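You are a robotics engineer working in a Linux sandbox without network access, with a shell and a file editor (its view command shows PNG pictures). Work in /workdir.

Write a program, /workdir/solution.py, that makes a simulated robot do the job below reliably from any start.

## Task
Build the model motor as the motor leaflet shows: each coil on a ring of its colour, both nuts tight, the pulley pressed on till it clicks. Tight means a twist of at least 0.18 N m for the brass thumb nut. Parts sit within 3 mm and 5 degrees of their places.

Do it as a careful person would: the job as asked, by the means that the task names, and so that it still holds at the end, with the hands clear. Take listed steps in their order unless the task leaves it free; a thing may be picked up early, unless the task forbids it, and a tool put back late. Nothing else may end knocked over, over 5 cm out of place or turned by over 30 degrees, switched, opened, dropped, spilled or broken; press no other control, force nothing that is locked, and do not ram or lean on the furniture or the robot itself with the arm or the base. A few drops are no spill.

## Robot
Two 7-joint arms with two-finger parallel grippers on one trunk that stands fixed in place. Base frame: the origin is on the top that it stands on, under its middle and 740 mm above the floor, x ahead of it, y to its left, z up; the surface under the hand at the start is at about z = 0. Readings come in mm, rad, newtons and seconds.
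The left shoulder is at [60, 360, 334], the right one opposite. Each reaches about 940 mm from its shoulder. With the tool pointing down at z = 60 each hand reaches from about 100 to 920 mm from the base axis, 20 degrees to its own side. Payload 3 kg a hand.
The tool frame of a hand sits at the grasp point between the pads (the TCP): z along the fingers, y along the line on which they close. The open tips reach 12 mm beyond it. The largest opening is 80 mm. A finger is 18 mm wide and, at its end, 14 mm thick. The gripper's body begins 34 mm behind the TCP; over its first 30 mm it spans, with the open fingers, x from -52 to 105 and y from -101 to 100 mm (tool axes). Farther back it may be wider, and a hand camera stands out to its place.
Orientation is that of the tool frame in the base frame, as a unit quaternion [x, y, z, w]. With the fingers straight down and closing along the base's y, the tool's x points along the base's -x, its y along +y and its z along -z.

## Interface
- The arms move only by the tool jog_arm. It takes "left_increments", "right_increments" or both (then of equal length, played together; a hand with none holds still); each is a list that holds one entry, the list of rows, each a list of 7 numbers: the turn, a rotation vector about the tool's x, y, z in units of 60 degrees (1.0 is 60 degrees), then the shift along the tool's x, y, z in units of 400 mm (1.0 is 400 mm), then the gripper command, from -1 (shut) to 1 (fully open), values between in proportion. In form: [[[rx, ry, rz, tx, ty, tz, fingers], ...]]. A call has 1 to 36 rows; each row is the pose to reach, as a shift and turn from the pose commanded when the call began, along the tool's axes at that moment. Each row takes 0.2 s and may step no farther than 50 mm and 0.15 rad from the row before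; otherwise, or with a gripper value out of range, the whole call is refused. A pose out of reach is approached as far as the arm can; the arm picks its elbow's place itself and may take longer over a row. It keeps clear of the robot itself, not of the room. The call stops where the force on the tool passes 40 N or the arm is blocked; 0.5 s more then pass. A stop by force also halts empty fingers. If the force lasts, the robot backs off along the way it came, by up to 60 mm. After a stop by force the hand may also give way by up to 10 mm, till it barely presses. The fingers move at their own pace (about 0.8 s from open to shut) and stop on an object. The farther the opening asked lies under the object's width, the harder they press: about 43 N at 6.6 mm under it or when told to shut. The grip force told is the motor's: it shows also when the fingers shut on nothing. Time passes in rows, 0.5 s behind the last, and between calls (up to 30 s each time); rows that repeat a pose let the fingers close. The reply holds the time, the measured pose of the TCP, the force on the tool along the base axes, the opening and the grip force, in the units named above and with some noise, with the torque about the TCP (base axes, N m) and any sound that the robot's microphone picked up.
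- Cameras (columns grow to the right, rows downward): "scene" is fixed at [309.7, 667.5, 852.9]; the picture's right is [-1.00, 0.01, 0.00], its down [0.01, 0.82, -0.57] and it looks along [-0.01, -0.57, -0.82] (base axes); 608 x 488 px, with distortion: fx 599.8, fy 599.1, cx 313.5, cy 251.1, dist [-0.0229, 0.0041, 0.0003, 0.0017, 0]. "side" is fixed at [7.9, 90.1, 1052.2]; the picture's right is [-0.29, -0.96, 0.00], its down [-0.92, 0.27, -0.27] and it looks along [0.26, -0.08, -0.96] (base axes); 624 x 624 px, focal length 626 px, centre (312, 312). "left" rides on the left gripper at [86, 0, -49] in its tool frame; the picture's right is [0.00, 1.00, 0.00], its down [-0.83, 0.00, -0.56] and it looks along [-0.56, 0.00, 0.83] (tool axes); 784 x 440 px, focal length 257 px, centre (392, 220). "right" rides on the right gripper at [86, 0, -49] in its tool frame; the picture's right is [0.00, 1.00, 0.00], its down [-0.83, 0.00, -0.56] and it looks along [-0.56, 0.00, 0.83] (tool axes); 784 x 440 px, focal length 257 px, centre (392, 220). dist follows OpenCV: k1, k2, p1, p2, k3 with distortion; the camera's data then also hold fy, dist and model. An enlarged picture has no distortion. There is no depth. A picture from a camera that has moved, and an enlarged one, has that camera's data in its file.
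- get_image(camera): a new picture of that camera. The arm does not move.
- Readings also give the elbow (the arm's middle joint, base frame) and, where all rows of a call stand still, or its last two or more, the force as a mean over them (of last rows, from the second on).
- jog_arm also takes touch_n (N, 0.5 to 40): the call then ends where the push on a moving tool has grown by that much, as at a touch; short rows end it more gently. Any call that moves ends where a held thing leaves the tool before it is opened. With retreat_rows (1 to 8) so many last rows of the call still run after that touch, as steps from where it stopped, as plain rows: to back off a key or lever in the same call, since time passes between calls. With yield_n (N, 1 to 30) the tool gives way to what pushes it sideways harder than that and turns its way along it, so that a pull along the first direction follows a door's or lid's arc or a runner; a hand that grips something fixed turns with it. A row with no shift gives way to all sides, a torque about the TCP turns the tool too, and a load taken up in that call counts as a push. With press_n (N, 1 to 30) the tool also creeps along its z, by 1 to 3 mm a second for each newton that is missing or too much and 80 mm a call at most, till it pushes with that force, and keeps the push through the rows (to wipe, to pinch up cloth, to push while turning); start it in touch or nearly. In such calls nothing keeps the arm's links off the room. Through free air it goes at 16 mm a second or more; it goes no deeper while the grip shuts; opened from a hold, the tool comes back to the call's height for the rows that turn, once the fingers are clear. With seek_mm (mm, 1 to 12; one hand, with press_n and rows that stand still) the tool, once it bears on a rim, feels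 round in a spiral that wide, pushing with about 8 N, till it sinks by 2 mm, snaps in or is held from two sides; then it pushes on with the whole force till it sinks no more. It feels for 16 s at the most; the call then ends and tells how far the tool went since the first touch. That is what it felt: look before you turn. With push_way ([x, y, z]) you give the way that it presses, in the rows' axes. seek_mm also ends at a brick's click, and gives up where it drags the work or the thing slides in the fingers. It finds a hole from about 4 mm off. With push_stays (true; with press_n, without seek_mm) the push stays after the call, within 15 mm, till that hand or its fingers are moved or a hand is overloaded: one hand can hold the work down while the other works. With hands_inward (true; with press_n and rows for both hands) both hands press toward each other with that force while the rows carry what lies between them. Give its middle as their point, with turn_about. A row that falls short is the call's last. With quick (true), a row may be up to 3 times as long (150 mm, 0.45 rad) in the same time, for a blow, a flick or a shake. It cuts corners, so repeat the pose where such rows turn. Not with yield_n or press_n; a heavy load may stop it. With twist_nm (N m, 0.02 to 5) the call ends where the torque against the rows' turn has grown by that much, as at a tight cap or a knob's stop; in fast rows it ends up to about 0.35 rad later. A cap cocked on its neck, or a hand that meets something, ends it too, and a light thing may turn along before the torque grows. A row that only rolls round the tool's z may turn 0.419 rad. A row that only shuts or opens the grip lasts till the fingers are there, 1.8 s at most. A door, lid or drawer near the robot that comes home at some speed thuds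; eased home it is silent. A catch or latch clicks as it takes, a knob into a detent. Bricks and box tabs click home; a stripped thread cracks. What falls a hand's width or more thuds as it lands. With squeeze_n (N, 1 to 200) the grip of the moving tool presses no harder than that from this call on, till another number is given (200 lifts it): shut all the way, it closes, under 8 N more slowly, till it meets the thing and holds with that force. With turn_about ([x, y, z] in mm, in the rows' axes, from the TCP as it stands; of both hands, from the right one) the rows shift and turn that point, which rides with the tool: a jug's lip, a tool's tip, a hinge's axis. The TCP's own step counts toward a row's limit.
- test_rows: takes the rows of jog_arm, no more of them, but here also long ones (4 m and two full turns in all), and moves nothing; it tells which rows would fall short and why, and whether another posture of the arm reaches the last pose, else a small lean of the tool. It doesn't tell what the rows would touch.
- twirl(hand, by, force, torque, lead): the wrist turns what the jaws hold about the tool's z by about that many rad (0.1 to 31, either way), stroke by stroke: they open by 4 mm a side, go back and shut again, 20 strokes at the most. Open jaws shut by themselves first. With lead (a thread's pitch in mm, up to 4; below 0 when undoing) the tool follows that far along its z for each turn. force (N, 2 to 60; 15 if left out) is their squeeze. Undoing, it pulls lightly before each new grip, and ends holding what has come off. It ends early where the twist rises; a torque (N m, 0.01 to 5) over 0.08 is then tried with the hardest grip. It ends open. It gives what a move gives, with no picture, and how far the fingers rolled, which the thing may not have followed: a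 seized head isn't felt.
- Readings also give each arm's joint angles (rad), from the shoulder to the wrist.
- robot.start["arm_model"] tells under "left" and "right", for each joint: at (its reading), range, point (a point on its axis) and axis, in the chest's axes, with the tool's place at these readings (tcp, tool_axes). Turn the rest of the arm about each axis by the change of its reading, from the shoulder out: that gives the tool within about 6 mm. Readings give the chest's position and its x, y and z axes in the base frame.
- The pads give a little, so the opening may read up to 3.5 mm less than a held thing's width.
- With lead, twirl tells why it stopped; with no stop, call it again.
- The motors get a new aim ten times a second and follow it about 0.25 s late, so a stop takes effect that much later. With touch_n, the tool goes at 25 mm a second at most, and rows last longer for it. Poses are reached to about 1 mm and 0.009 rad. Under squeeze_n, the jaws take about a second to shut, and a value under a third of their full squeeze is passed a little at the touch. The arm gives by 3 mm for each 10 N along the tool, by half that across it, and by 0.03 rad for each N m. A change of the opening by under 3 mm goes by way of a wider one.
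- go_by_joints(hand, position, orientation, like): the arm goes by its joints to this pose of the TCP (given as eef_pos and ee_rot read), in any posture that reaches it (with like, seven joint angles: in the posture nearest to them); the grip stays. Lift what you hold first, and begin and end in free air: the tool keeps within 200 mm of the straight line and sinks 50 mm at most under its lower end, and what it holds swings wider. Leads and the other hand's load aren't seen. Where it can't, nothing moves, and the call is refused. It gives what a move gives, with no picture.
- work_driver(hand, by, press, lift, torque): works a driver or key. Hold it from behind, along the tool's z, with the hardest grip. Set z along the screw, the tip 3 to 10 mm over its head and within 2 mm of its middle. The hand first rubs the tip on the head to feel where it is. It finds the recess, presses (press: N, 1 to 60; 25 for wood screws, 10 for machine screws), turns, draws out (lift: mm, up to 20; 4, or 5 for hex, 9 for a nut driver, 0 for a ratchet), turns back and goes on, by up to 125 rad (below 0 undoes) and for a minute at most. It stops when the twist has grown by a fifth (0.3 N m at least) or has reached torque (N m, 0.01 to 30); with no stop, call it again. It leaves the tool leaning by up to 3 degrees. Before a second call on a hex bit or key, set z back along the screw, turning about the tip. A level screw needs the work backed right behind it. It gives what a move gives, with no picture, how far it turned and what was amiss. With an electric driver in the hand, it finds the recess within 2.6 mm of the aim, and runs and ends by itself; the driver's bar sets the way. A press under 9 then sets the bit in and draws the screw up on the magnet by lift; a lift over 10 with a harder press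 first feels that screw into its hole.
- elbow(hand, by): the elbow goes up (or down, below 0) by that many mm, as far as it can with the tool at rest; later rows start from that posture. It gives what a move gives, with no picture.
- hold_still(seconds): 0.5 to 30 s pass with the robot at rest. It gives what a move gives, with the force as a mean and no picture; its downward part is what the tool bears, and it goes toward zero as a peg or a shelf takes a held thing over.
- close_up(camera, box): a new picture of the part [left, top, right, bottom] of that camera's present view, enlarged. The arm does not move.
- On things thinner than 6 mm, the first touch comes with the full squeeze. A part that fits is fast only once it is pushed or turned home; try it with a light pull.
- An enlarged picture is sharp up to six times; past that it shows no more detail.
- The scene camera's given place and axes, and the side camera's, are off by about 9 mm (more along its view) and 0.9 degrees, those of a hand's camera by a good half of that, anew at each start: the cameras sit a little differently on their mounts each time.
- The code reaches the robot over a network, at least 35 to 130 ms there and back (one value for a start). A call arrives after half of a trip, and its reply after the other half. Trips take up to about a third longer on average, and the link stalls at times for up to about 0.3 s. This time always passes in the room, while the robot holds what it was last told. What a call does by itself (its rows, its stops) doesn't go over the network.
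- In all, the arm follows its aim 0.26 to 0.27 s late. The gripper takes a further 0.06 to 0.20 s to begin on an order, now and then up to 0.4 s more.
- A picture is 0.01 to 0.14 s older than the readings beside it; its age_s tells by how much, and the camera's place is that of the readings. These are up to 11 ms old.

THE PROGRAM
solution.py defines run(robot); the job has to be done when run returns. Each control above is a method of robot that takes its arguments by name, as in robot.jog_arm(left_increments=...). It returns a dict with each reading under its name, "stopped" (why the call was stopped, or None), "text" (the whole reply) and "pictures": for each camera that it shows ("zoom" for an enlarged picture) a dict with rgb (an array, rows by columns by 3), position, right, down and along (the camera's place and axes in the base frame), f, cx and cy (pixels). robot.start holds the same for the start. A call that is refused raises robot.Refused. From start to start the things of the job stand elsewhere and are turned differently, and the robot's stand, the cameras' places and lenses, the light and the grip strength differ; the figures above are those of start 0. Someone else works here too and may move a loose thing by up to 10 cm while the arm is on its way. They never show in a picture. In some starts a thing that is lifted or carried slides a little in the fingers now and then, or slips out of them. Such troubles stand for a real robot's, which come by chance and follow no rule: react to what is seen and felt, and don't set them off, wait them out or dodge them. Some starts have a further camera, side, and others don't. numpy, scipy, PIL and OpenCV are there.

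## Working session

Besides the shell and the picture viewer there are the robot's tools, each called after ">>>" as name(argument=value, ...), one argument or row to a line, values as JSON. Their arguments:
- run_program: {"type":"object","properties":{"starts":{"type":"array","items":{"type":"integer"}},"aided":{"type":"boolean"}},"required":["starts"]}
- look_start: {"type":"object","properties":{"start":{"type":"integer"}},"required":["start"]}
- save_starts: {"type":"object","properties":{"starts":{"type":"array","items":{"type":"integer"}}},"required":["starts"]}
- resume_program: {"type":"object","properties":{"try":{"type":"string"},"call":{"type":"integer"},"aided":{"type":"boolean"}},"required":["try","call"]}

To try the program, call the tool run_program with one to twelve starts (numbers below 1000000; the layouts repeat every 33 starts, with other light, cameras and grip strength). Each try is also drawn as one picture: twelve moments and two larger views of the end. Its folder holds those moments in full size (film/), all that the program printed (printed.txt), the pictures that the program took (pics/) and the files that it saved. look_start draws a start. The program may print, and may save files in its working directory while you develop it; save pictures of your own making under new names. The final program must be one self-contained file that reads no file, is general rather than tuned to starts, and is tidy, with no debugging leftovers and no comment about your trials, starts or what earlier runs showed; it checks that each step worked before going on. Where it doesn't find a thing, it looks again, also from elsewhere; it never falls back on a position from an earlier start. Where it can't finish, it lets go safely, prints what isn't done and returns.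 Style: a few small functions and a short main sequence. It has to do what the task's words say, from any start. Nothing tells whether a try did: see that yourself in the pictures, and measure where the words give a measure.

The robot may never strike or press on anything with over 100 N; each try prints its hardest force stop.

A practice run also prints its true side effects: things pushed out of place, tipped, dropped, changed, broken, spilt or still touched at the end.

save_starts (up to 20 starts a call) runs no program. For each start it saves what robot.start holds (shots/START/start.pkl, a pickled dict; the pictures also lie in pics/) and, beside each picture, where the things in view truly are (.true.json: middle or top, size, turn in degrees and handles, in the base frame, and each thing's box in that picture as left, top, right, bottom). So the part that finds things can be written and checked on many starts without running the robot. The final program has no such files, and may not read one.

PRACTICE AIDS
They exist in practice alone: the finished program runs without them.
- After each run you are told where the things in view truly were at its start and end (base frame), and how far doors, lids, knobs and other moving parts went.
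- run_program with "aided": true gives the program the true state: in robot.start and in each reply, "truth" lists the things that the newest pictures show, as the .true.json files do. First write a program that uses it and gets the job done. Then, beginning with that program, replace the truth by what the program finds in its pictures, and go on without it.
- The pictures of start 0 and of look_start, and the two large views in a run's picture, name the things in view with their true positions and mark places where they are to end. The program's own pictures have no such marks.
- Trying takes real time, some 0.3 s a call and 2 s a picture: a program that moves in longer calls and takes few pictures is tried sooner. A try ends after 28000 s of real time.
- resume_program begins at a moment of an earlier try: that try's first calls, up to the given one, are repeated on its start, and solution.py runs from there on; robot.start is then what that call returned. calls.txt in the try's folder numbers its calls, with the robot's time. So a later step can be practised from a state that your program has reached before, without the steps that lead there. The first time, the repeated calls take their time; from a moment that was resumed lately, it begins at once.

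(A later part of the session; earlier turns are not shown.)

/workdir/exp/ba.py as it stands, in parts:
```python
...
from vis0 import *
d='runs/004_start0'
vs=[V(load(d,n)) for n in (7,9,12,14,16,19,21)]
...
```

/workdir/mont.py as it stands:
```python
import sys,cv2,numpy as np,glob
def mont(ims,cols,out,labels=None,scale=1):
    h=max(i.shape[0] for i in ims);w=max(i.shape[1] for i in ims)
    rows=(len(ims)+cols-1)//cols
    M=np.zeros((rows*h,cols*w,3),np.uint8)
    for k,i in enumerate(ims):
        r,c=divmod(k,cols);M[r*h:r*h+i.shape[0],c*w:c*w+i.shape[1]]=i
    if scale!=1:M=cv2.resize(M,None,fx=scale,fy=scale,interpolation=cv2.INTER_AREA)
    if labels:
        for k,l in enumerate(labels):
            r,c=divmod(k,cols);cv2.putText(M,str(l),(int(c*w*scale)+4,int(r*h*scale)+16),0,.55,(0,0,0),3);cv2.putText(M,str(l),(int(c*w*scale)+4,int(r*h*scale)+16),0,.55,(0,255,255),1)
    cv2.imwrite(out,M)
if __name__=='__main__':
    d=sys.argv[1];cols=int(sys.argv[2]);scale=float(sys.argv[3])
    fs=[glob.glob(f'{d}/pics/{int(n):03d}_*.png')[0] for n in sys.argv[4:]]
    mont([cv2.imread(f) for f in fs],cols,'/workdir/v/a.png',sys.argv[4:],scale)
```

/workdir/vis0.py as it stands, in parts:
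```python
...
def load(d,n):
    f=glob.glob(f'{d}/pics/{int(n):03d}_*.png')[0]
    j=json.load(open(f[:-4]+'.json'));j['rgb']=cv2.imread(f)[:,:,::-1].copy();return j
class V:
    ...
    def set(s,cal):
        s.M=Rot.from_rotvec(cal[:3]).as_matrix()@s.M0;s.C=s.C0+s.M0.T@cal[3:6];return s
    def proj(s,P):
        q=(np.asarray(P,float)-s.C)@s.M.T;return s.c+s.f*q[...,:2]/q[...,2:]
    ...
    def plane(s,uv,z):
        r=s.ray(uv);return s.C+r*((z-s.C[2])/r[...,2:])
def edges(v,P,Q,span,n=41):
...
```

```bash
cd /workdir; cat > exp/lib1.py <<'E'
import numpy as np, cv2, time, pickle
from scipy.spatial.transform import Rotation as Rot
R0=np.diag([-1.,1,-1])
def ori(yaw,tilt=0):
    return Rot.from_euler('z',yaw,degrees=True).as_matrix()@R0@Rot.from_euler('y',tilt,degrees=True).as_matrix()
class Kin:
    def __init__(s,m,chest):
        s.at=np.array(m['at']);s.lo,s.hi=np.array(m['range']).T;s.pt=np.array(m['point'])+chest;s.ax=np.array(m['axis']);s.ax/=np.linalg.norm(s.ax,axis=1)[:,None]
        s.tcp=np.array(m['tcp'])+chest;s.R=np.array(m['tool_axes']).T
    def fk(s,q):
        n=len(q);R=np.tile(np.eye(3),(n,1,1));t=np.zeros((n,3));P=[];Ax=[]
        for k in range(7):
            P.append(R@s.pt[k]+t);Ax.append(R@s.ax[k])
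            R=R@Rot.from_rotvec((q[:,k]-s.at[k])[:,None]*s.ax[k]).as_matrix();t=P[-1]-R@s.pt[k]
        return R@s.tcp+t,R@s.R,np.stack(P,1),np.stack(Ax,1)
    def ik(s,p,R,q,it=40):
        q=q.copy();mid=(s.lo+s.hi)/2;half=(s.hi-s.lo)/2
        for i in range(it):
            x,Rx,P,Ax=s.fk(q)
            e=np.concatenate([(p-x)/300,Rot.from_matrix(R@Rx.transpose(0,2,1)).as_rotvec()],1)
            J=np.concatenate([np.cross(Ax,x[:,None]-P)/300,Ax],2).transpose(0,2,1)
            Ji=J.transpose(0,2,1)@np.linalg.inv(J@J.transpose(0,2,1)+1e-3*np.eye(6))
            g=-.3*((q-mid)/half)**7;g[:,2]-=.1*q[:,2]
            if i>it-6:g*=0
            dq=g+(Ji@(e-(J@g[...,None])[...,0])[...,None])[...,0]
            dq*=np.minimum(1,.4/(abs(dq).max(1,keepdims=True)+1e-9))
            q=np.clip(q+dq,s.lo+.02,s.hi-.02)
        return q,np.linalg.norm(e,axis=1)<.01
class A:
    def __init__(s,robot,side):
        s.r=robot;s.side=side;s.upd(robot.start);s.cp,s.cR=s.p.copy(),s.R.copy();s.g=1
        s.k=Kin(robot.start['arm_model'][side],np.array(robot.start['chest position']))
    def upd(s,r):
        s.last=r;s.p=np.array(r[s.side+'_eef_pos']);s.R=Rot.from_quat(r[s.side+'_ee_rot']).as_matrix();s.q=np.array(r[s.side+'_joint angles'])
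    def rep(s,r,p,R,t):
        extra=[l for l in r['text'].split('\n') if not l.startswith(('left_','right_','chest','time_s','left joints','right joints'))]
        print(s.side,'to',p.round(1),'err',(s.p-p).round(1),np.degrees(Rot.from_matrix(s.R@R.T).as_rotvec()).round(2),'t',r['time_s'],'real %.1f'%(time.time()-t),r['stopped'],r[s.side+'_contact_force'],'w',r[s.side+'_width'],r[s.side+'_grip_force'],extra)
    def move(s,p,R=None,g=None,step=40,hold=0,**kw):
        p=np.array(p,float);R=s.cR if R is None else R
        if g is not None:s.g=g
        d=s.cR.T@(p-s.cp);w=Rot.from_matrix(s.cR.T@R).as_rotvec()
        n=int(max(1,np.ceil(np.linalg.norm(d)/step),np.ceil(np.linalg.norm(w)/.14)))
        rows=[[*(w*k/n/(np.pi/3)),*(d*k/n/400),s.g] for k in range(1,n+1)]
        rows+=[rows[-1]]*hold
        t=time.time()
        r=s.r.jog_arm(**{s.side+'_increments':[[[float(v) for v in x] for x in rows]]},**kw);s.upd(r)
        s.cp,s.cR=p,R
        s.rep(r,p,R,t)
        if r['stopped'] or np.linalg.norm(s.p-p)>5:s.cp,s.cR=s.p.copy(),s.R.copy()
        return r
    def go(s,p,R):
        p=np.array(p,float);sg=1 if s.side=='right' else -1
        d=p-s.k.pt[0];a=np.arctan2(d[1],d[0])*sg
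        q0=np.array([[a,-.2,0,2.3,0,1,j] for j in (-3,-1.5,0,1.5)])
        q,ok=s.k.ik(p,R,q0);c=abs(q[:,2])+abs(q[:,4])+.1*abs(q-s.q).sum(1)+100*~ok;q=q[c.argmin()]
        t=time.time()
        try:r=s.r.go_by_joints(hand=s.side,position=p.tolist(),orientation=Rot.from_matrix(R).as_quat().tolist(),like=q.tolist())
        except s.r.Refused as e:
            print('REFUSED',p,ok,q.round(2),e);return False
        s.upd(r);s.cp,s.cR=p,R;s.rep(r,p,R,t);print('    q',q.round(2),(s.q-q).round(2),'fk err',(s.k.fk(s.q[None])[0][0]-s.p).round(1));return True
    def look(s,target,dist,yaw,elev=90):
        R=ori(yaw,elev-56)
        al=R@np.array([-.562,0,.827]);p=np.array(target)-al*dist-R@np.array([86,0,-49.])
        return s.go(p,R)
    def park(s):
        sg=1 if s.side=='left' else -1
        s.go([150,sg*750,380],ori(sg*75))
    def zoom(s,pt,k):
        R=s.R;c=s.p+R@np.array([86,0,-49.]);v=R.T@(np.array(pt)-c)
        z=v@[-.562,0,.827];u=392+256.9*v[1]/z;w=220+256.9*(v@[-.827,0,-.562])/z
        u=np.clip(u,392/k,784-392/k);w=np.clip(w,220/k,440-220/k)
        b=[int(round(x)) for x in [u-392/k,w-220/k,u+392/k,w+220/k]]
        return s.r.close_up(camera=s.side,box=b)['pictures']['zoom']
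E
cat > exp/e2.py <<'E'
def run(robot):
    L=A(robot,'left');Rr=A(robot,'right')
    L.move([420,300,380]);L.park()
    Rr.move([380,-300,330])
    P=[315,30,20]
    for yaw,el,d in [(0,90,280),(60,90,250),(120,80,250),(120,56,300),(60,45,300),(0,56,300),(-45,60,330),(90,90,450)]:
        if Rr.look(P,d,yaw,el): Rr.zoom(P,3)
    Rr.go([350,-200,330],ori(0))
    for pt,yaw,el,d,k in [([342,-253,56],0,56,300,3.5),([342,-253,56],0,90,280,3),([192,-99,9],60,56,220,6),([192,-99,9],60,90,220,6),([354,-155,60],90,56,220,4),([460,-228,9],30,56,240,6)]:
        if Rr.look(pt,d,yaw,el): Rr.zoom(pt,k)
    Rr.go([350,-200,330],ori(0))
    Rr.go([330,-250,260],ori(90,-40))
    L.go([380,300,330],ori(0))
    for pt,yaw,el,d,k in [([259,221,12],0,56,220,6),([251,396,8],45,56,220,6),([251,396,8],45,90,200,6),([435,255,5],0,56,220,2),([197,35,8],-90,56,240,6),([172,171,12],-90,56,240,6)]:
        if L.look(pt,d,yaw,el):L.zoom(pt,k)
    L.go([330,100,240],ori(0));Rr.zoom([320,100,300],3)
    Rr.zoom([330,100,250],6)
    L.go([330,100,240],ori(-90));Rr.zoom([320,100,300],3);Rr.zoom([330,100,250],6)
    L.go([330,100,240],ori(90));Rr.zoom([320,100,300],3)
    L.move([330,100,240],g=-1,hold=4);robot.get_image(camera='left');L.zoom([330,100,240],4)
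E
cat exp/lib1.py exp/e2.py > solution.py
```

```text
(no output)
```

>>> run_program(
  starts=[0],
)

```text
start 0: the program ran to its end; ended at 88 s after 57 calls; force stops 0; side effects: none; picture: runs/006_start0/film.png
truly, at the start (base frame, mm): red coil middle [493.0, 323.0, 12.0], turned -106.0 degrees; yellow coil middle [172.0, 171.0, 12.0], turned -48.0 degrees; blue coil middle [297.0, 331.0, 12.0], turned 114.0 degrees; red coil middle [259.0, 221.0, 12.0], turned -152.0 degrees; yellow coil middle [462.0, 393.0, 12.0], turned -53.0 degrees; blue coil middle [237.0, 322.0, 12.0], turned -76.0 degrees; spacer tube middle [251.0, -303.0, 50.0], turned -84.0 degrees; spacer tube middle [354.0, -155.0, 50.0], turned -84.0 degrees; bronze bush middle [460.0, -228.0, 9.0], turned 97.0 degrees; magnet rotor middle [342.0, -253.0, 56.0], turned -84.0 degrees; bearing bridge middle [435.0, 255.0, 5.0], turned -90.0 degrees; bronze bush middle [192.0, -99.0, 9.0], turned 90.0 degrees; brass thumb nut middle [197.0, 35.0, 8.0], turned -42.0 degrees; brass thumb nut middle [436.0, 1.0, 8.0], turned -90.0 degrees; belt pulley middle [251.0, 396.0, 8.0], turned 7.0 degrees; motor leaflet middle [595.0, 53.0, 133.0], turned -86.0 degrees
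truly, at the end (base frame, mm): red coil middle [493.0, 323.0, 12.0], turned -106.0 degrees; yellow coil middle [172.0, 171.0, 12.0], turned -48.0 degrees; blue coil middle [297.0, 331.0, 12.0], turned 114.0 degrees; red coil middle [259.0, 221.0, 12.0], turned -152.0 degrees; yellow coil middle [462.0, 393.0, 12.0], turned -53.0 degrees; blue coil middle [237.0, 322.0, 12.0], turned -76.0 degrees; spacer tube middle [251.0, -303.0, 50.0], turned -84.0 degrees; spacer tube middle [354.0, -155.0, 50.0], turned -84.0 degrees; bronze bush middle [460.0, -228.0, 9.0], turned 97.0 degrees; magnet rotor middle [342.0, -253.0, 56.0], turned -84.0 degrees; bearing bridge middle [435.0, 255.0, 5.0], turned -90.0 degrees; bronze bush middle [192.0, -99.0, 9.0], turned 90.0 degrees; brass thumb nut middle [197.0, 35.0, 8.0], turned -42.0 degrees; brass thumb nut middle [436.0, 1.0, 8.0], turned -90.0 degrees; belt pulley middle [251.0, 396.0, 8.0], turned 7.0 degrees; motor base middle [315.0, 30.0, 50.0], turned -90.0 degrees
truly, parts that move: press lever turns from 0 (shut) to 90 (open) degrees: -0 at the start, -0 to -0 on the way, -0 at the end
-0.77 -0.08  3.02  0.78  1.01 -1.99] [ 0.03 -0.01 -0.03  0.01 -0.02 -0.02  0.02] fk err [ 0.1  0.2 -0.1]
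left to [380. 300. 330.] err [-0.3  0.2  0.4] [0.   0.   0.23] t 54.2 real 3.3 None [-0.1, 0.0, 0.2] w 80.2 0.1 []
    q [ 0.18 -0.71  0.01  2.73  0.    1.13  0.18] [-0.01 -0.    0.01  0.    0.    0.   -0.  ] fk err [-0.  -0.4  0. ]
left to [221.4 221.  144.9] err [-0.1  0.3  0.2] [-0.11 -0.11 -0.11] t 58.5 real 3.3 None [0.1, -0.8, 0.3] w 80.2 0.0 []
    q [ 0.71 -1.71 -0.03  3.02 -0.03  1.36  0.72] [ 1.36  1.36 -1.11 -0.19  2.54 -1.91 -2.35] fk err [-0.2 -0.8  0. ]
REFUSED [224.38450076 369.38450076 140.94      ] [False False False False] [-0.05 -1.71  0.    3.02  0.    1.52  0.73] it found no way there; nothing moved
left to [281.5 426.5 119.3] err [-0.4 -0.2  0. ] [ 0.01 -0.15 -0.1 ] t 63.4 real 4.2 None [0.0, 0.5, -0.6] w 80.2 0.2 []
    q [-0.42 -0.14 -0.01  2.88  0.24  0.99  0.17] [ 0.05 -0.   -0.05  0.   -0.01 -0.    0.  ] fk err [0.3 0.1 0.2]
left to [397.4 255.  137.9] err [-0.3 -0.7  0.2] [ 0.   -0.11  0.23] t 65.4 real 1.5 None [0.8, 0.3, 0.4] w 80.2 0.0 []
    q [ 0.29 -0.16  0.01  2.87  0.    0.43  0.3 ] [-0.02 -0.    0.02  0.    0.01 -0.   -0.  ] fk err [ 0.3 -0.1  0.4]
left to [197.   83.9 157.5] err [-0.2  0.2 -0.4] [ 0.   -0.16  0.16] t 67.5 real 1.7 None [-0.9, -0.3, -0.8] w 80.2 0.0 []
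    q [ 1.12 -0.38 -0.02  3.01 -0.01  0.52 -0.45] [-0.03  0.    0.03  0.    0.02 -0.   -0.01] fk err [ 0.4 -0.   0. ]
left to [172.  219.9 161.5] err [-0.4  0.1 -0.4] [-0.16 -0.16 -0.08] t 72.1 real 3.4 None [0.6, 0.2, 0.4] w 80.2 0.0 []
    q [ 0.9  -1.71  0.    3.02  0.    1.48 -0.67] [ 0.92  1.34 -0.71 -0.12  2.69 -2.04 -2.52] fk err [-0.5  0.1 -0.1]
left to [330. 100. 240.] err [-0.3  0.  -0.3] [-0.23 -0.11  0.  ] t 78.2 real 4.6 None [-0.2, 0.1, 0.1] w 80.2 0.1 []
    q [ 0.77 -0.39 -0.    2.74 -0.    0.79  0.77] [-0. -0.  0.  0.  0. -0. -0.] fk err [-0.3  0.6 -0.4]
left to [330. 100. 240.] err [ 0.1  0.  -0.4] [-0.24  0.08 -0.4 ] t 81.3 real 2.1 None [0.7, 0.1, -0.3] w 80.2 0.1 []
    q [ 0.75 -0.39  0.02  2.74  0.01  0.79 -0.81] [ 0.   -0.   -0.    0.    0.   -0.   -0.01] fk err [-0.3  0.2  0.1]
left to [330. 100. 240.] err [-0.1  0.   0. ] [-0.   -0.16 -0.16] t 85.8 real 3.3 None [0.8, 0.5, -0.4] w 80.2 0.0 []
    q [-0.2  -0.67  0.99  2.7   0.68  0.97  1.82] [ 0.02  0.01 -0.02  0.   -0.02 -0.01  0.01] fk err [-0.2  0.6 -0.3]
left to [330. 100. 240.] err [-0.1  0.  -0.1] [-0.   -0.16 -0.16] t 88.2 real 1.5 None [-0.8, -0.2, -0.2] w 0.1 23.2 []
```

```bash
cd /workdir; d=$(ls -d runs/* | tail -1); echo $d;  ls $d/pics | grep png | tr '\n' ' '; head -24 $d/printed.txt; grep REF $d/printed.txt
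```

```text
runs/006_start0
000_left.png 000_right.png 000_scene.png 000_side.png 006_zoom.png 008_zoom.png 011_zoom.png 013_zoom.png 015_zoom.png 018_zoom.png 020_zoom.png 023_zoom.png 026_zoom.png 029_zoom.png 031_zoom.png 034_zoom.png 037_zoom.png 039_zoom.png 046_zoom.png 049_zoom.png 052_zoom.png 054_zoom.png 057_zoom.png 060_zoom.png 061_zoom.png 063_zoom.png 064_zoom.png 067_zoom.png 069_left.png 070_zoom.png left to [420. 300. 380.] err [ 1.5 -1.4  0. ] [-0.11 -0.23  0.  ] t 1.4 real 1.2 None [-0.2, -0.1, 0.6] w 80.2 0.0 []
left to [150. 750. 380.] err [-0.8  0.3  0.4] [-0.23  0.11  0.05] t 4.5 real 2.5 None [-0.3, -0.8, -0.6] w 80.2 0.1 []
    q [-1.33 -0.49 -0.01  2.44 -0.01  1.19 -0.03] [ 0.03  0.   -0.03 -0.   -0.02  0.01  0.01] fk err [ 0.1 -0.1 -0.9]
right to [ 380. -300.  330.] err [ 0.1  0.4 -1.7] [ 0.11 -0.34  0.  ] t 6.0 real 1.4 None [-0.3, -1.6, 0.9] w 80.0 0.1 []
right to [357.9  30.  211.3] err [0.2 0.5 0.2] [-0.14 -0.17 -0.08] t 8.3 real 2.9 None [-0.2, 0.7, 0.1] w 80.0 0.1 []
    q [ 0.78  0.23 -0.01  2.08  0.42  1.3   0.56] [-0.03 -0.    0.04 -0.   -0.01 -0.    0.01] fk err [-0.3  0.4  0.4]
right to [336.5  67.3 181.3] err [-0.3  0.5 -0.3] [-0.17 -0.2   0.34] t 10.0 real 1.3 None [-1.0, -0.8, -0.4] w 80.0 0.1 []
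    q [ 1.    0.42  0.    1.85 -0.02  1.46 -0.03] [-0.02  0.    0.03 -0.   -0.01 -0.    0.01] fk err [0.2 0.6 0.4]
right to [307.8  42.4 186.3] err [-0.2  0.5  0.1] [ 0.18 -0.07  0.19] t 11.7 real 1.4 None [-0.7, -0.8, -0.8] w 80.0 0.2 []
    q [ 1.12  0.12  0.    2.3  -0.41  1.01 -0.7 ] [-0.03 -0.    0.03  0.   -0.01 -0.    0.  ] fk err [-0.2 -0.4 -0.7]
right to [356.3 -41.5 219.1] err [-0.2 -0.1 -0. ] [ 0.21  0.14 -0.  ] t 13.4 real 1.3 None [-0.7, -0.1, -0.2] w 80.0 0.0 []
    q [ 0.82 -0.16  0.    2.58  0.    0.72 -1.27] [-0.01 -0.    0.01  0.    0.01 -0.   -0.  ] fk err [-0.2  0.5  0. ]
right to [255.5 -73.1 199.7] err [ 0.6  0.  -0.1] [ 0.07 -0.09 -0.07] t 15.8 real 2.3 None [-0.9, 0.8, -0.7] w 80.0 0.0 []
    q [ 0.97 -0.46  0.    2.99  0.04  0.42 -0.11] [-0.01  0.    0.01 -0.    0.01 -0.   -0.  ] fk err [-0.1  0.6  0.6]
right to [232.4  30.  219.1] err [ 0.  -0.2 -0.4] [-0.11 -0.23 -0.34] t 18.3 real 2.0 None [-0.2, -0.1, 0.0] w 80.0 0.0 []
    q [ 1.12 -0.19  0.03  2.61  0.01  0.72  1.15] [-0.07 -0.    0.07  0.    0.02 -0.   -0.01] fk err [-0.2 -0.7 -0.5]
right to [255.9  89.1 250.3] err [ 0.  -0.  -0.1] [-0.05 -0.01 -0.07] t 20.1 real 1.5 None [0.0, -0.7, -0.2] w 80.0 0.0 []
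    q [ 1.03 -0.07  0.11  2.39  0.1   0.8   1.86] [-0.05  0.    0.05 -0.    0.    0.   -0.  ] fk err [-0.   0.5 -0.1]
right to [315.   72.3 381.2] err [-0.2 -0.4 -0.2] [-0.13  0.08 -0.02] t 24.0 real 2.8 None [0.6, -0.5, 0.6] w 80.0 0.1 []
    q [ 1.14  0.18  0.    1.69 -0.24  1.82 -0.42] [-0.08  0.    0.09 -0.   -0.01  0.01  0.01] fk err [-0.1  0.1 -0.3]
right to [ 350. -200.  330.] err [0.1 0.3 0. ] [0.11 0.11 0.  ] t 26.5 real 1.9 None [-0.6, -0.2, -0.1] w 80.0 0.1 []
    q [ 0.48 -0.69  0.02  2.71  0.01  1.12  0.49] [-0.01  0.    0.01  0.    0.01  0.   -0.01] fk err [-0.6  0.4 -0.3]
right to [ 259.4 -253.   255.1] err [ 0.  -0.1 -0.2] [0.23 0.11 0.  ] t 28.6 real 1.9 None [0.5, 0.2, -0.5] w 80.0 0.0 []
    q [ 0.46 -1.12  0.05  3.02  0.05  1.15  0.46] [-0.79 -0.38  0.82  0.02  0.83  0.42 -0.7 ] fk err [-0.2  0.  -0.5]
REFUSED [224.38450076 369.38450076 140.94      ] [False False False False] [-0.05 -1.71  0.    3.02  0.    1.52  0.73] it found no way there; nothing moved
```

```bash
cd /workdir; python3 mont.py runs/006_start0 3 0.8 26 29 31 34 37 39 46 49 52 54 57 70; cp v/a.png v/b.png; python3 mont.py runs/006_start0 2 1 60 61 63 64 67 69
```

```text
(no output)
```

View /workdir/v/b.png

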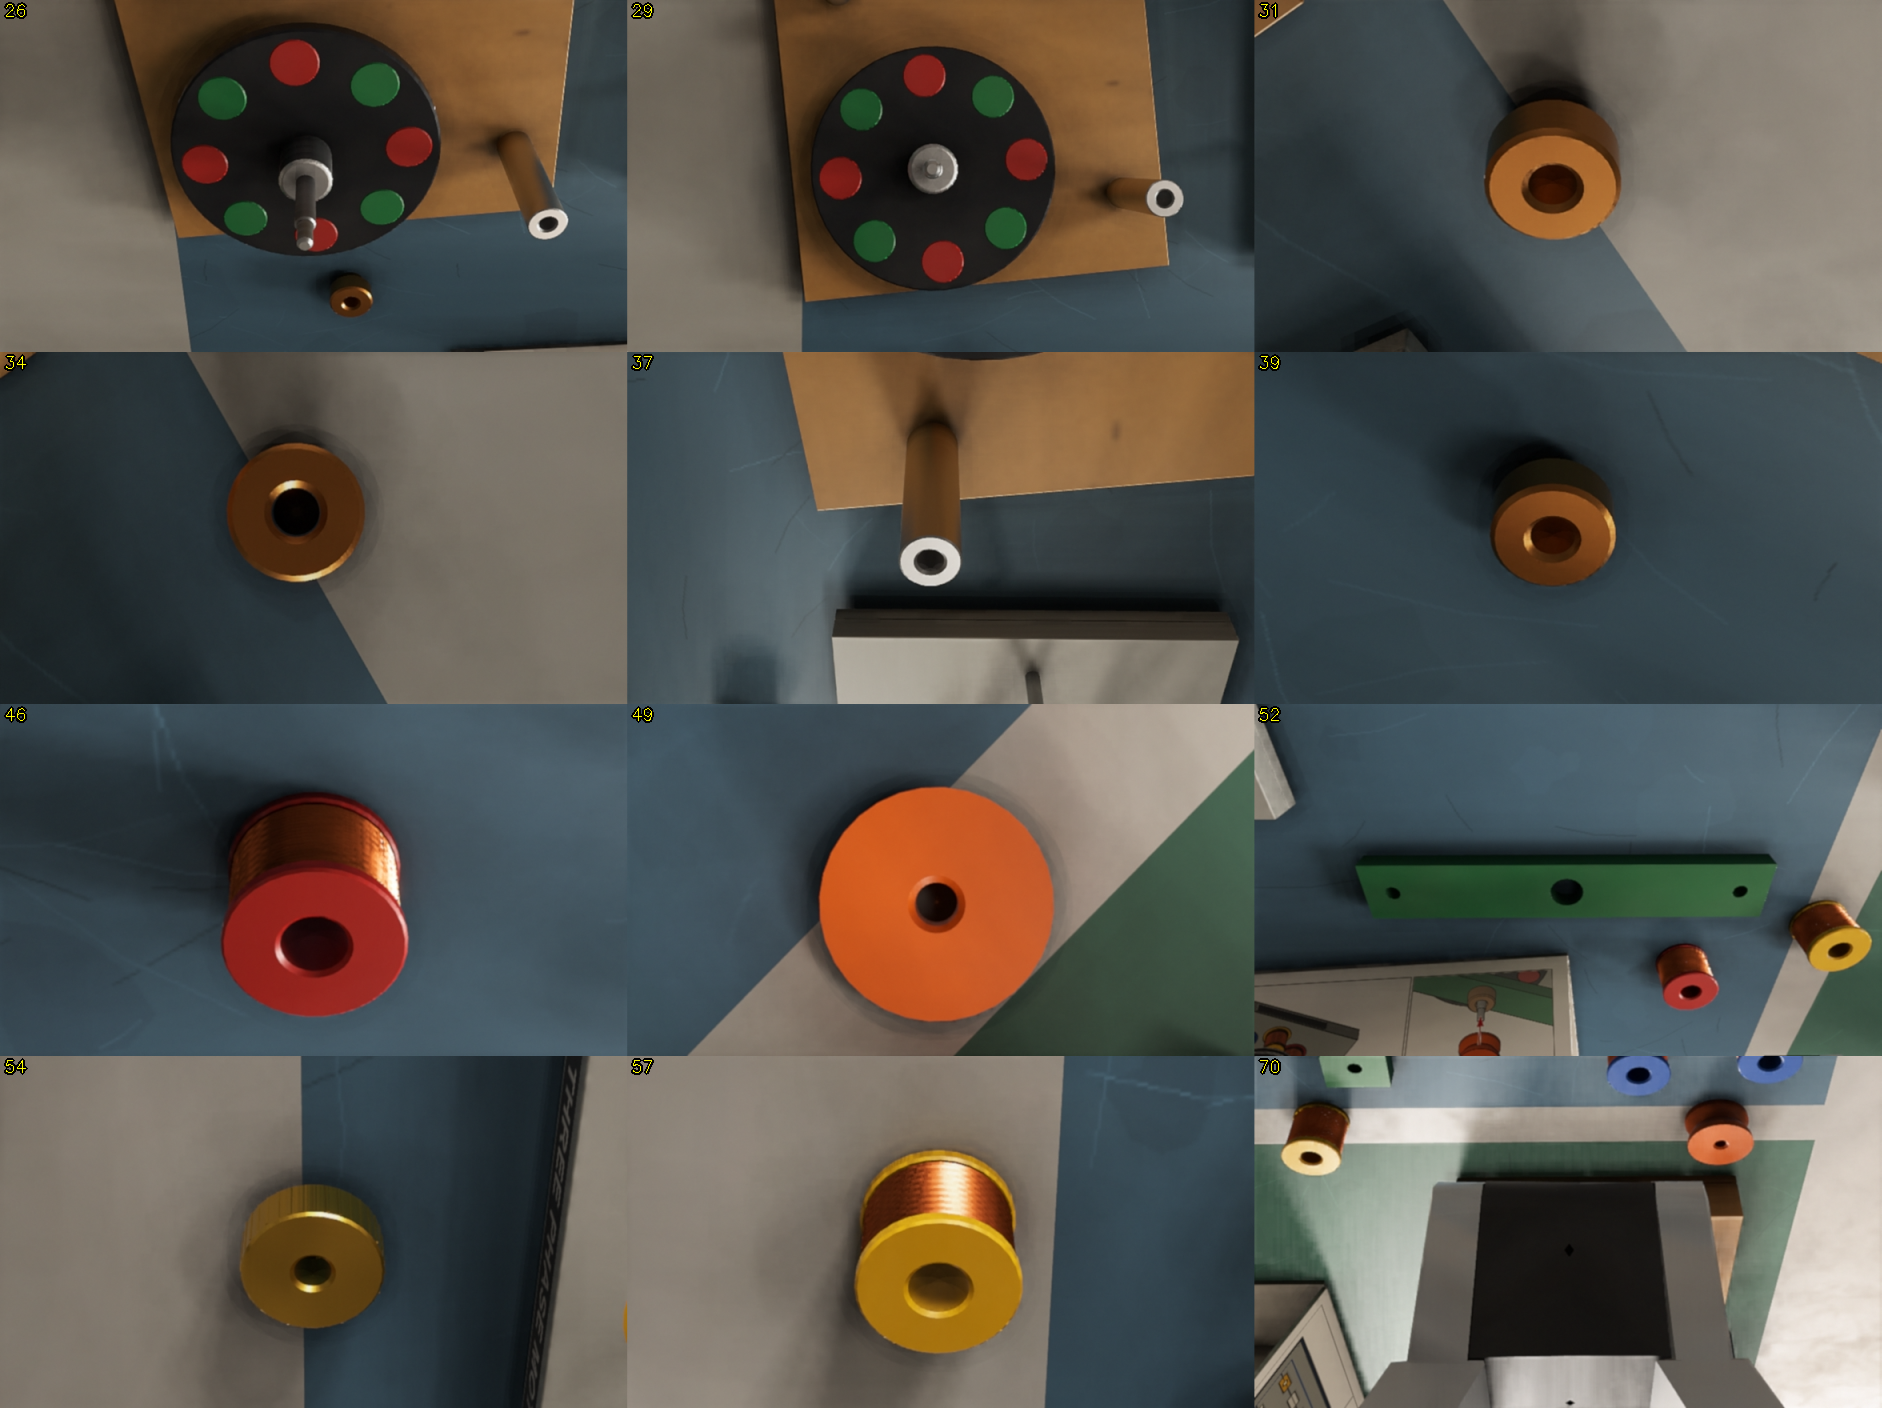

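View /workdir/v/a.png

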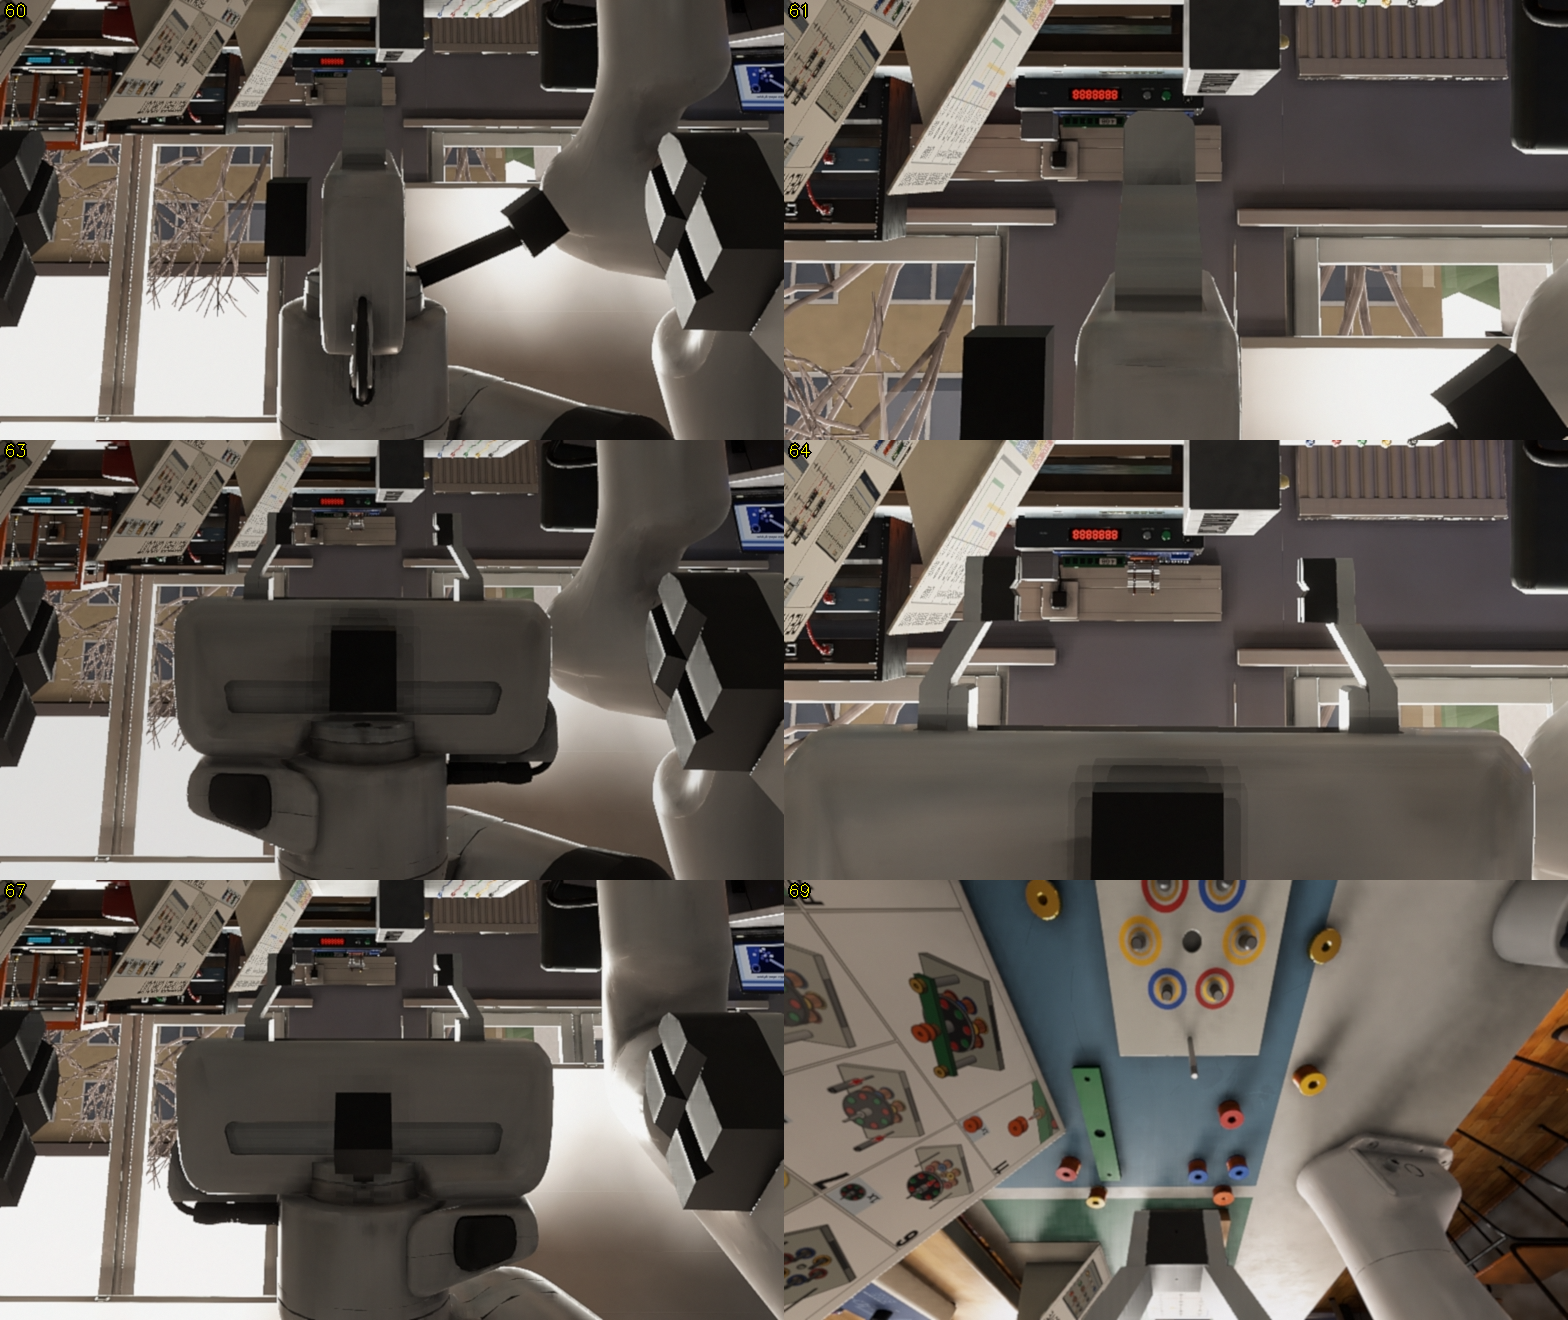

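```bash
cd /workdir; cat > exp/ba2.py <<'E'
import sys;sys.path.insert(0,'/workdir')
from vis0 import *
np.set_printoptions(suppress=True,linewidth=200)
th=np.linspace(0,2*np.pi,40,endpoint=False);N=np.c_[np.cos(th),np.sin(th),0*th]
def cent(x): 
    a=x[9]+np.arange(6)*np.pi/3;return np.c_[x[6]+x[10]*np.cos(a),x[7]+x[10]*np.sin(a),np.full(6,x[8])]
def ba(vs,name):
    x=np.array([0,0,0,0,0,0,315.4,29.7,20,0,44,18.2,1,0,0])
    def S(v,y):
        v.set(y[:6]);v.f=v.j['f']*y[12];v.c=np.array([v.j['cx'],v.j['cy']])-.5+y[13:15]*v.j['f']/256.9;return v
    # init through blue/red ring centroids
    obs=[]
    for v in vs:
        h=cv2.cvtColor(v.rgb,cv2.COLOR_RGB2HSV);m=((h[...,1]>140)&(h[...,2]>70)&((h[...,0]<6)|(h[...,0]>172)|(abs(h[...,0]-110.)<6))).astype(np.uint8)
        n,l,st,ce=cv2.connectedComponentsWithStats(m);c=np.array([s[:2]+s[2:4]/2 for s in st[1:] if s[4]>500])
        pr=v.proj(cent(x));o=[(i,c[np.linalg.norm(c-pr[i],axis=1).argmin()]) for i in (1,2,4,5) if np.linalg.norm(c-pr[i],axis=1).min()<45];obs.append(o)
    x[:6]=least_squares(lambda y:np.concatenate([v.set(y).proj(cent(x)[i])-c for v,o in zip(vs,obs) for i,c in o]),np.zeros(6),loss='cauchy',f_scale=3,x_scale=[.01]*3+[1]*3).x
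    for free in (list(range(10)),list(range(10)),list(range(12)),list(range(13)),list(range(15))):
        obs=[]
        for v in vs:
            S(v,x);P=(cent(x)[:,None]+x[11]*N).reshape(-1,3);uv,ok=edges(v,P,np.tile(N,(6,1)),2);obs.append((uv[ok],np.repeat(np.arange(6),40)[ok]))
        def res(z):
            y=x.copy();y[free]=z
            return np.concatenate([np.linalg.norm(S(v,y).plane(uv,y[8])-cent(y)[i],axis=1)-y[11] for v,(uv,i) in zip(vs,obs)])
        r=least_squares(res,x[free],loss='cauchy',f_scale=.1,x_scale='jac');x[free]=r.x
        print(np.round(x,4),np.median(abs(r.fun)).round(4))
        if len(free)==13: keep=x.copy()
    x=keep
    for v,(uv,i) in zip(vs,obs):
        def res(y):
            z=x.copy();z[6:10]=y;return np.linalg.norm(S(v,x).plane(uv,z[8])-cent(z)[i],axis=1)-z[11]
        r=least_squares(res,x[6:10],loss='cauchy',f_scale=.1);print('  ',np.round(r.x-x[6:10],3),np.median(abs(r.fun)).round(3))
    np.save(f'exp/cal0{name}.npy',x)
ba([V(load('runs/004_start0',n)) for n in (7,9,12,14,16,19,21)],'L')
ba([V(load('runs/006_start0',n)) for n in (6,8,11,13,15,18,20,23)],'R')
E
python3 exp/ba2.py
```

```text
[  0.0028  -0.0073  -0.0007  -1.443   -4.2006  12.7259 315.4824  29.7834  21.1638   0.0062  44.      18.2      1.       0.       0.    ] 0.0988
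[  0.0028  -0.0071  -0.0016  -1.3839  -4.2088  12.7091 315.5011  29.7906  21.169    0.0054  44.      18.2      1.       0.       0.    ] 0.096
[  0.0024  -0.0073  -0.0001  -1.4463  -4.1103  14.2159 315.488   29.7036  21.0695   0.0067  43.7482  18.1511   1.       0.       0.    ] 0.0855
[  0.0022  -0.0072  -0.0003  -1.4101  -4.062   14.6118 315.4684  29.8441  21.1118   0.0065  44.082   18.2898   0.9908   0.       0.    ] 0.084
[ -0.0006  -0.0034  -0.0014  -1.3908  -4.0981  14.1514 315.4708  29.991   21.1793   0.0053  44.418   18.4291   0.9845  -0.9803  -0.7207] 0.0854
   [-0.206 -0.144  0.182 -0.001] 0.038
   [ 0.028  0.078  0.115 -0.001] 0.041
   [ 0.061  0.019 -0.055 -0.001] 0.04
   [ 0.125 -0.015 -0.341  0.001] 0.048
   [ 0.097 -0.186  0.013  0.   ] 0.057
   [-0.065 -0.025  0.013  0.001] 0.047
   [-0.05  -0.02  -0.004  0.001] 0.049
[  0.0102  -0.0075   0.0088   1.3137   0.6381  -2.5486 315.1891  29.9855  20.522    0.0002  44.      18.2      1.       0.       0.    ] 0.1236
[  0.0102  -0.0075   0.0089   1.2902   0.6437  -2.5234 315.197   29.9775  20.512    0.0003  44.      18.2      1.       0.       0.    ] 0.1235
[  0.0099  -0.0077   0.0088   1.2471   0.763   -2.244  315.18    29.9609  20.6173   0.      43.8775  18.2442   1.       0.       0.    ] 0.0957
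[  0.0099  -0.0076   0.0084   1.2598   0.7517  -2.2172 315.1807  29.9587  20.6055  -0.0004  43.6536  18.1503   1.0051   0.       0.    ] 0.0976
[  0.0137  -0.0052   0.0077   1.2781   0.7112  -2.253  315.1809  29.9596  20.5797  -0.0011  43.3571  18.0256   1.0121  -0.5939   0.9758] 0.0951
   [-0.072 -0.022  0.095 -0.001] 0.031
   [ 0.076  0.472  0.173 -0.   ] 0.033
   [-0.066 -0.017 -0.152 -0.   ] 0.037
   [ 0.53  -0.191  0.065  0.   ] 0.051
   [-0.072 -0.377  0.327  0.   ] 0.064
   [0.042 0.068 0.145 0.001] 0.049
   [ 0.002 -0.037 -0.087  0.   ] 0.052
   [-0.043  0.026 -0.108  0.   ] 0.075
```

```bash
cd /workdir; cat > exp/m1.py <<'E'
import sys;sys.path.insert(0,'/workdir')
from vis0 import *
from mont import mont
np.set_printoptions(suppress=True,linewidth=200,precision=1)
d='runs/006_start0'
cR=np.array([0.0102,-0.0075,0.0089,1.29,0.64,-2.52]);cL=np.array([0.0028,-0.0071,-0.0016,-1.38,-4.21,12.7])
def grid(v,O,A,B,ra,rb,s=6,step=10):
    a=np.arange(ra[0],ra[1],1/s);b=np.arange(rb[1],rb[0],-1/s)
    P=np.array(O)+a[None,:,None]*np.array(A)+b[:,None,None]*np.array(B);uv=v.proj(P).astype(np.float32)
    im=cv2.remap(v.rgb,uv[...,0],uv[...,1],cv2.INTER_CUBIC)[:,:,::-1];im=(255*(im/255.)**.6).astype(np.uint8).copy()
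    for x in range(ra[0]//step*step,ra[1],step):
        for y in range(rb[0]//step*step,rb[1],step): cv2.circle(im,(int((x-ra[0])*s),int((rb[1]-y)*s)),1,(0,0,255),-1)
        cv2.putText(im,str(x),(int((x-ra[0])*s)-8,12),0,.35,(0,255,255),1)
    for y in range(rb[0]//step*step,rb[1],step):cv2.putText(im,str(y),(0,int((rb[1]-y)*s)+3),0,.35,(0,255,255),1)
    return im
if __name__=='__main__':
    a=grid(V(load(d,60),cR),[330,100,240],[-1,0,0],[0,0,1],(-70,130),(-20,150),4)
    b=grid(V(load(d,63),cR),[330,100,240],[1,0,0],[0,0,1],(-115,115),(-20,150),4)
    c=grid(V(load(d,26),cR),[342,-253,0],[0,1,0],[0,0,1],(-70,70),(-10,130),5)
    e=grid(V(load(d,64),cR),[330,100,240],[1,0,0],[0,0,1],(20,80),(-20,45),10,5)
    mont([a,b,c,e],2,'v/a.png')
E
python3 exp/m1.py
```

```text
(no output)
```

View /workdir/v/a.png

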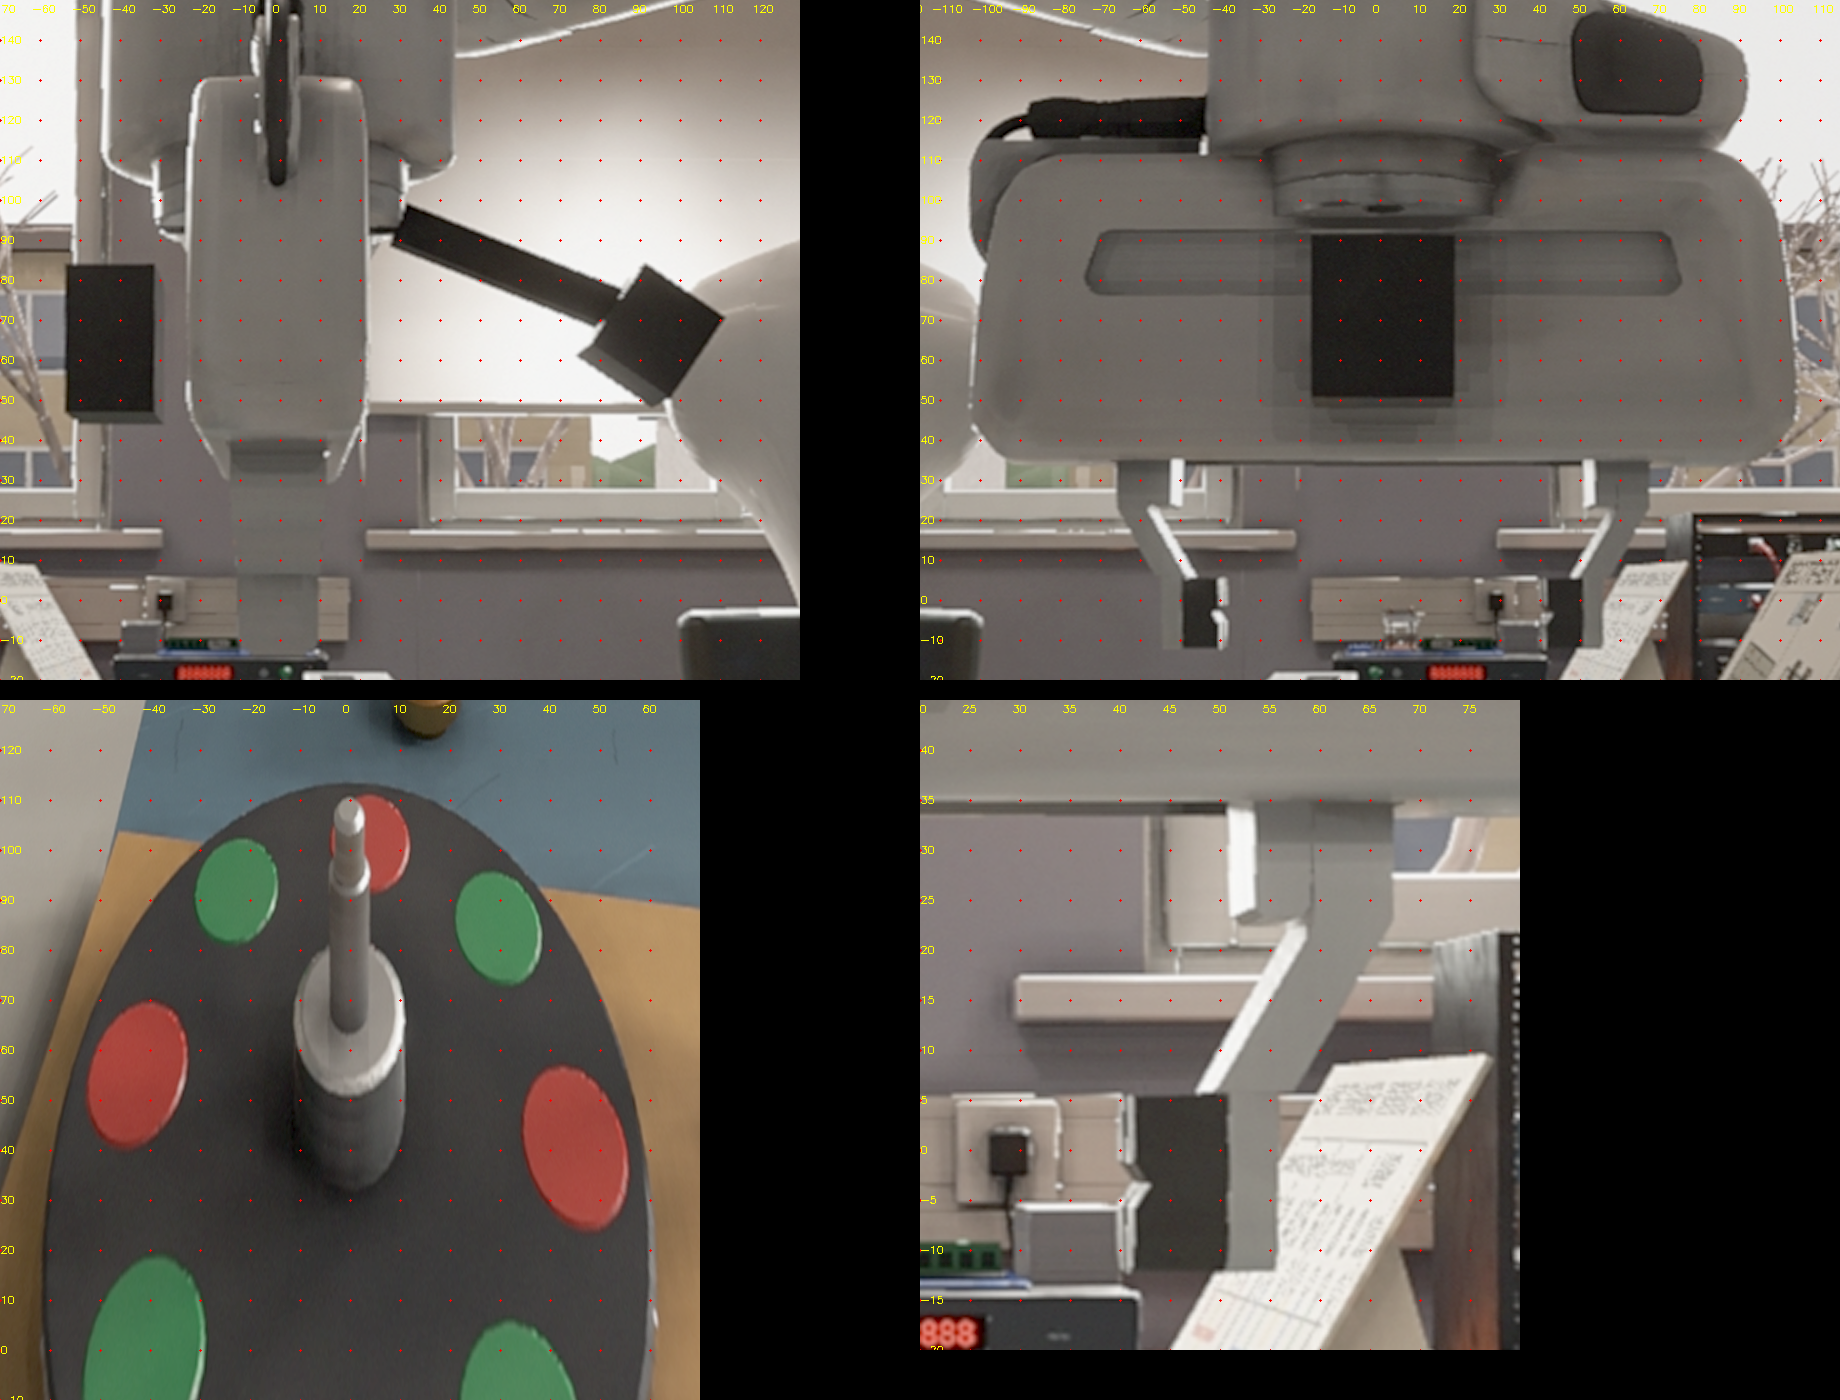

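```bash
cd /workdir; cat > exp/e3.py <<'E'
def run(robot):
    L=A(robot,'left');Rr=A(robot,'right')
    for a in (L,Rr): a.move([min(a.p[0],520),a.p[1],400])
    order=(L,Rr) if L.p[1]+Rr.p[1]>0 else (Rr,L)
    first,second=order
    for a in order:
        if a is L and Rr.p[1]>-150: Rr.look([380,-280,0],500,0)
        if a is Rr and L.p[1]<150: L.look([380,280,0],500,0)
        a.look([380,280 if a is L else -280,0],500,0)
    for a in (L,Rr):
        robot.get_image(camera=a.side)
        robot.close_up(camera=a.side,box=[98,0,686,330])
E
cat exp/lib1.py exp/e3.py > solution.py
```

```text
(no output)
```

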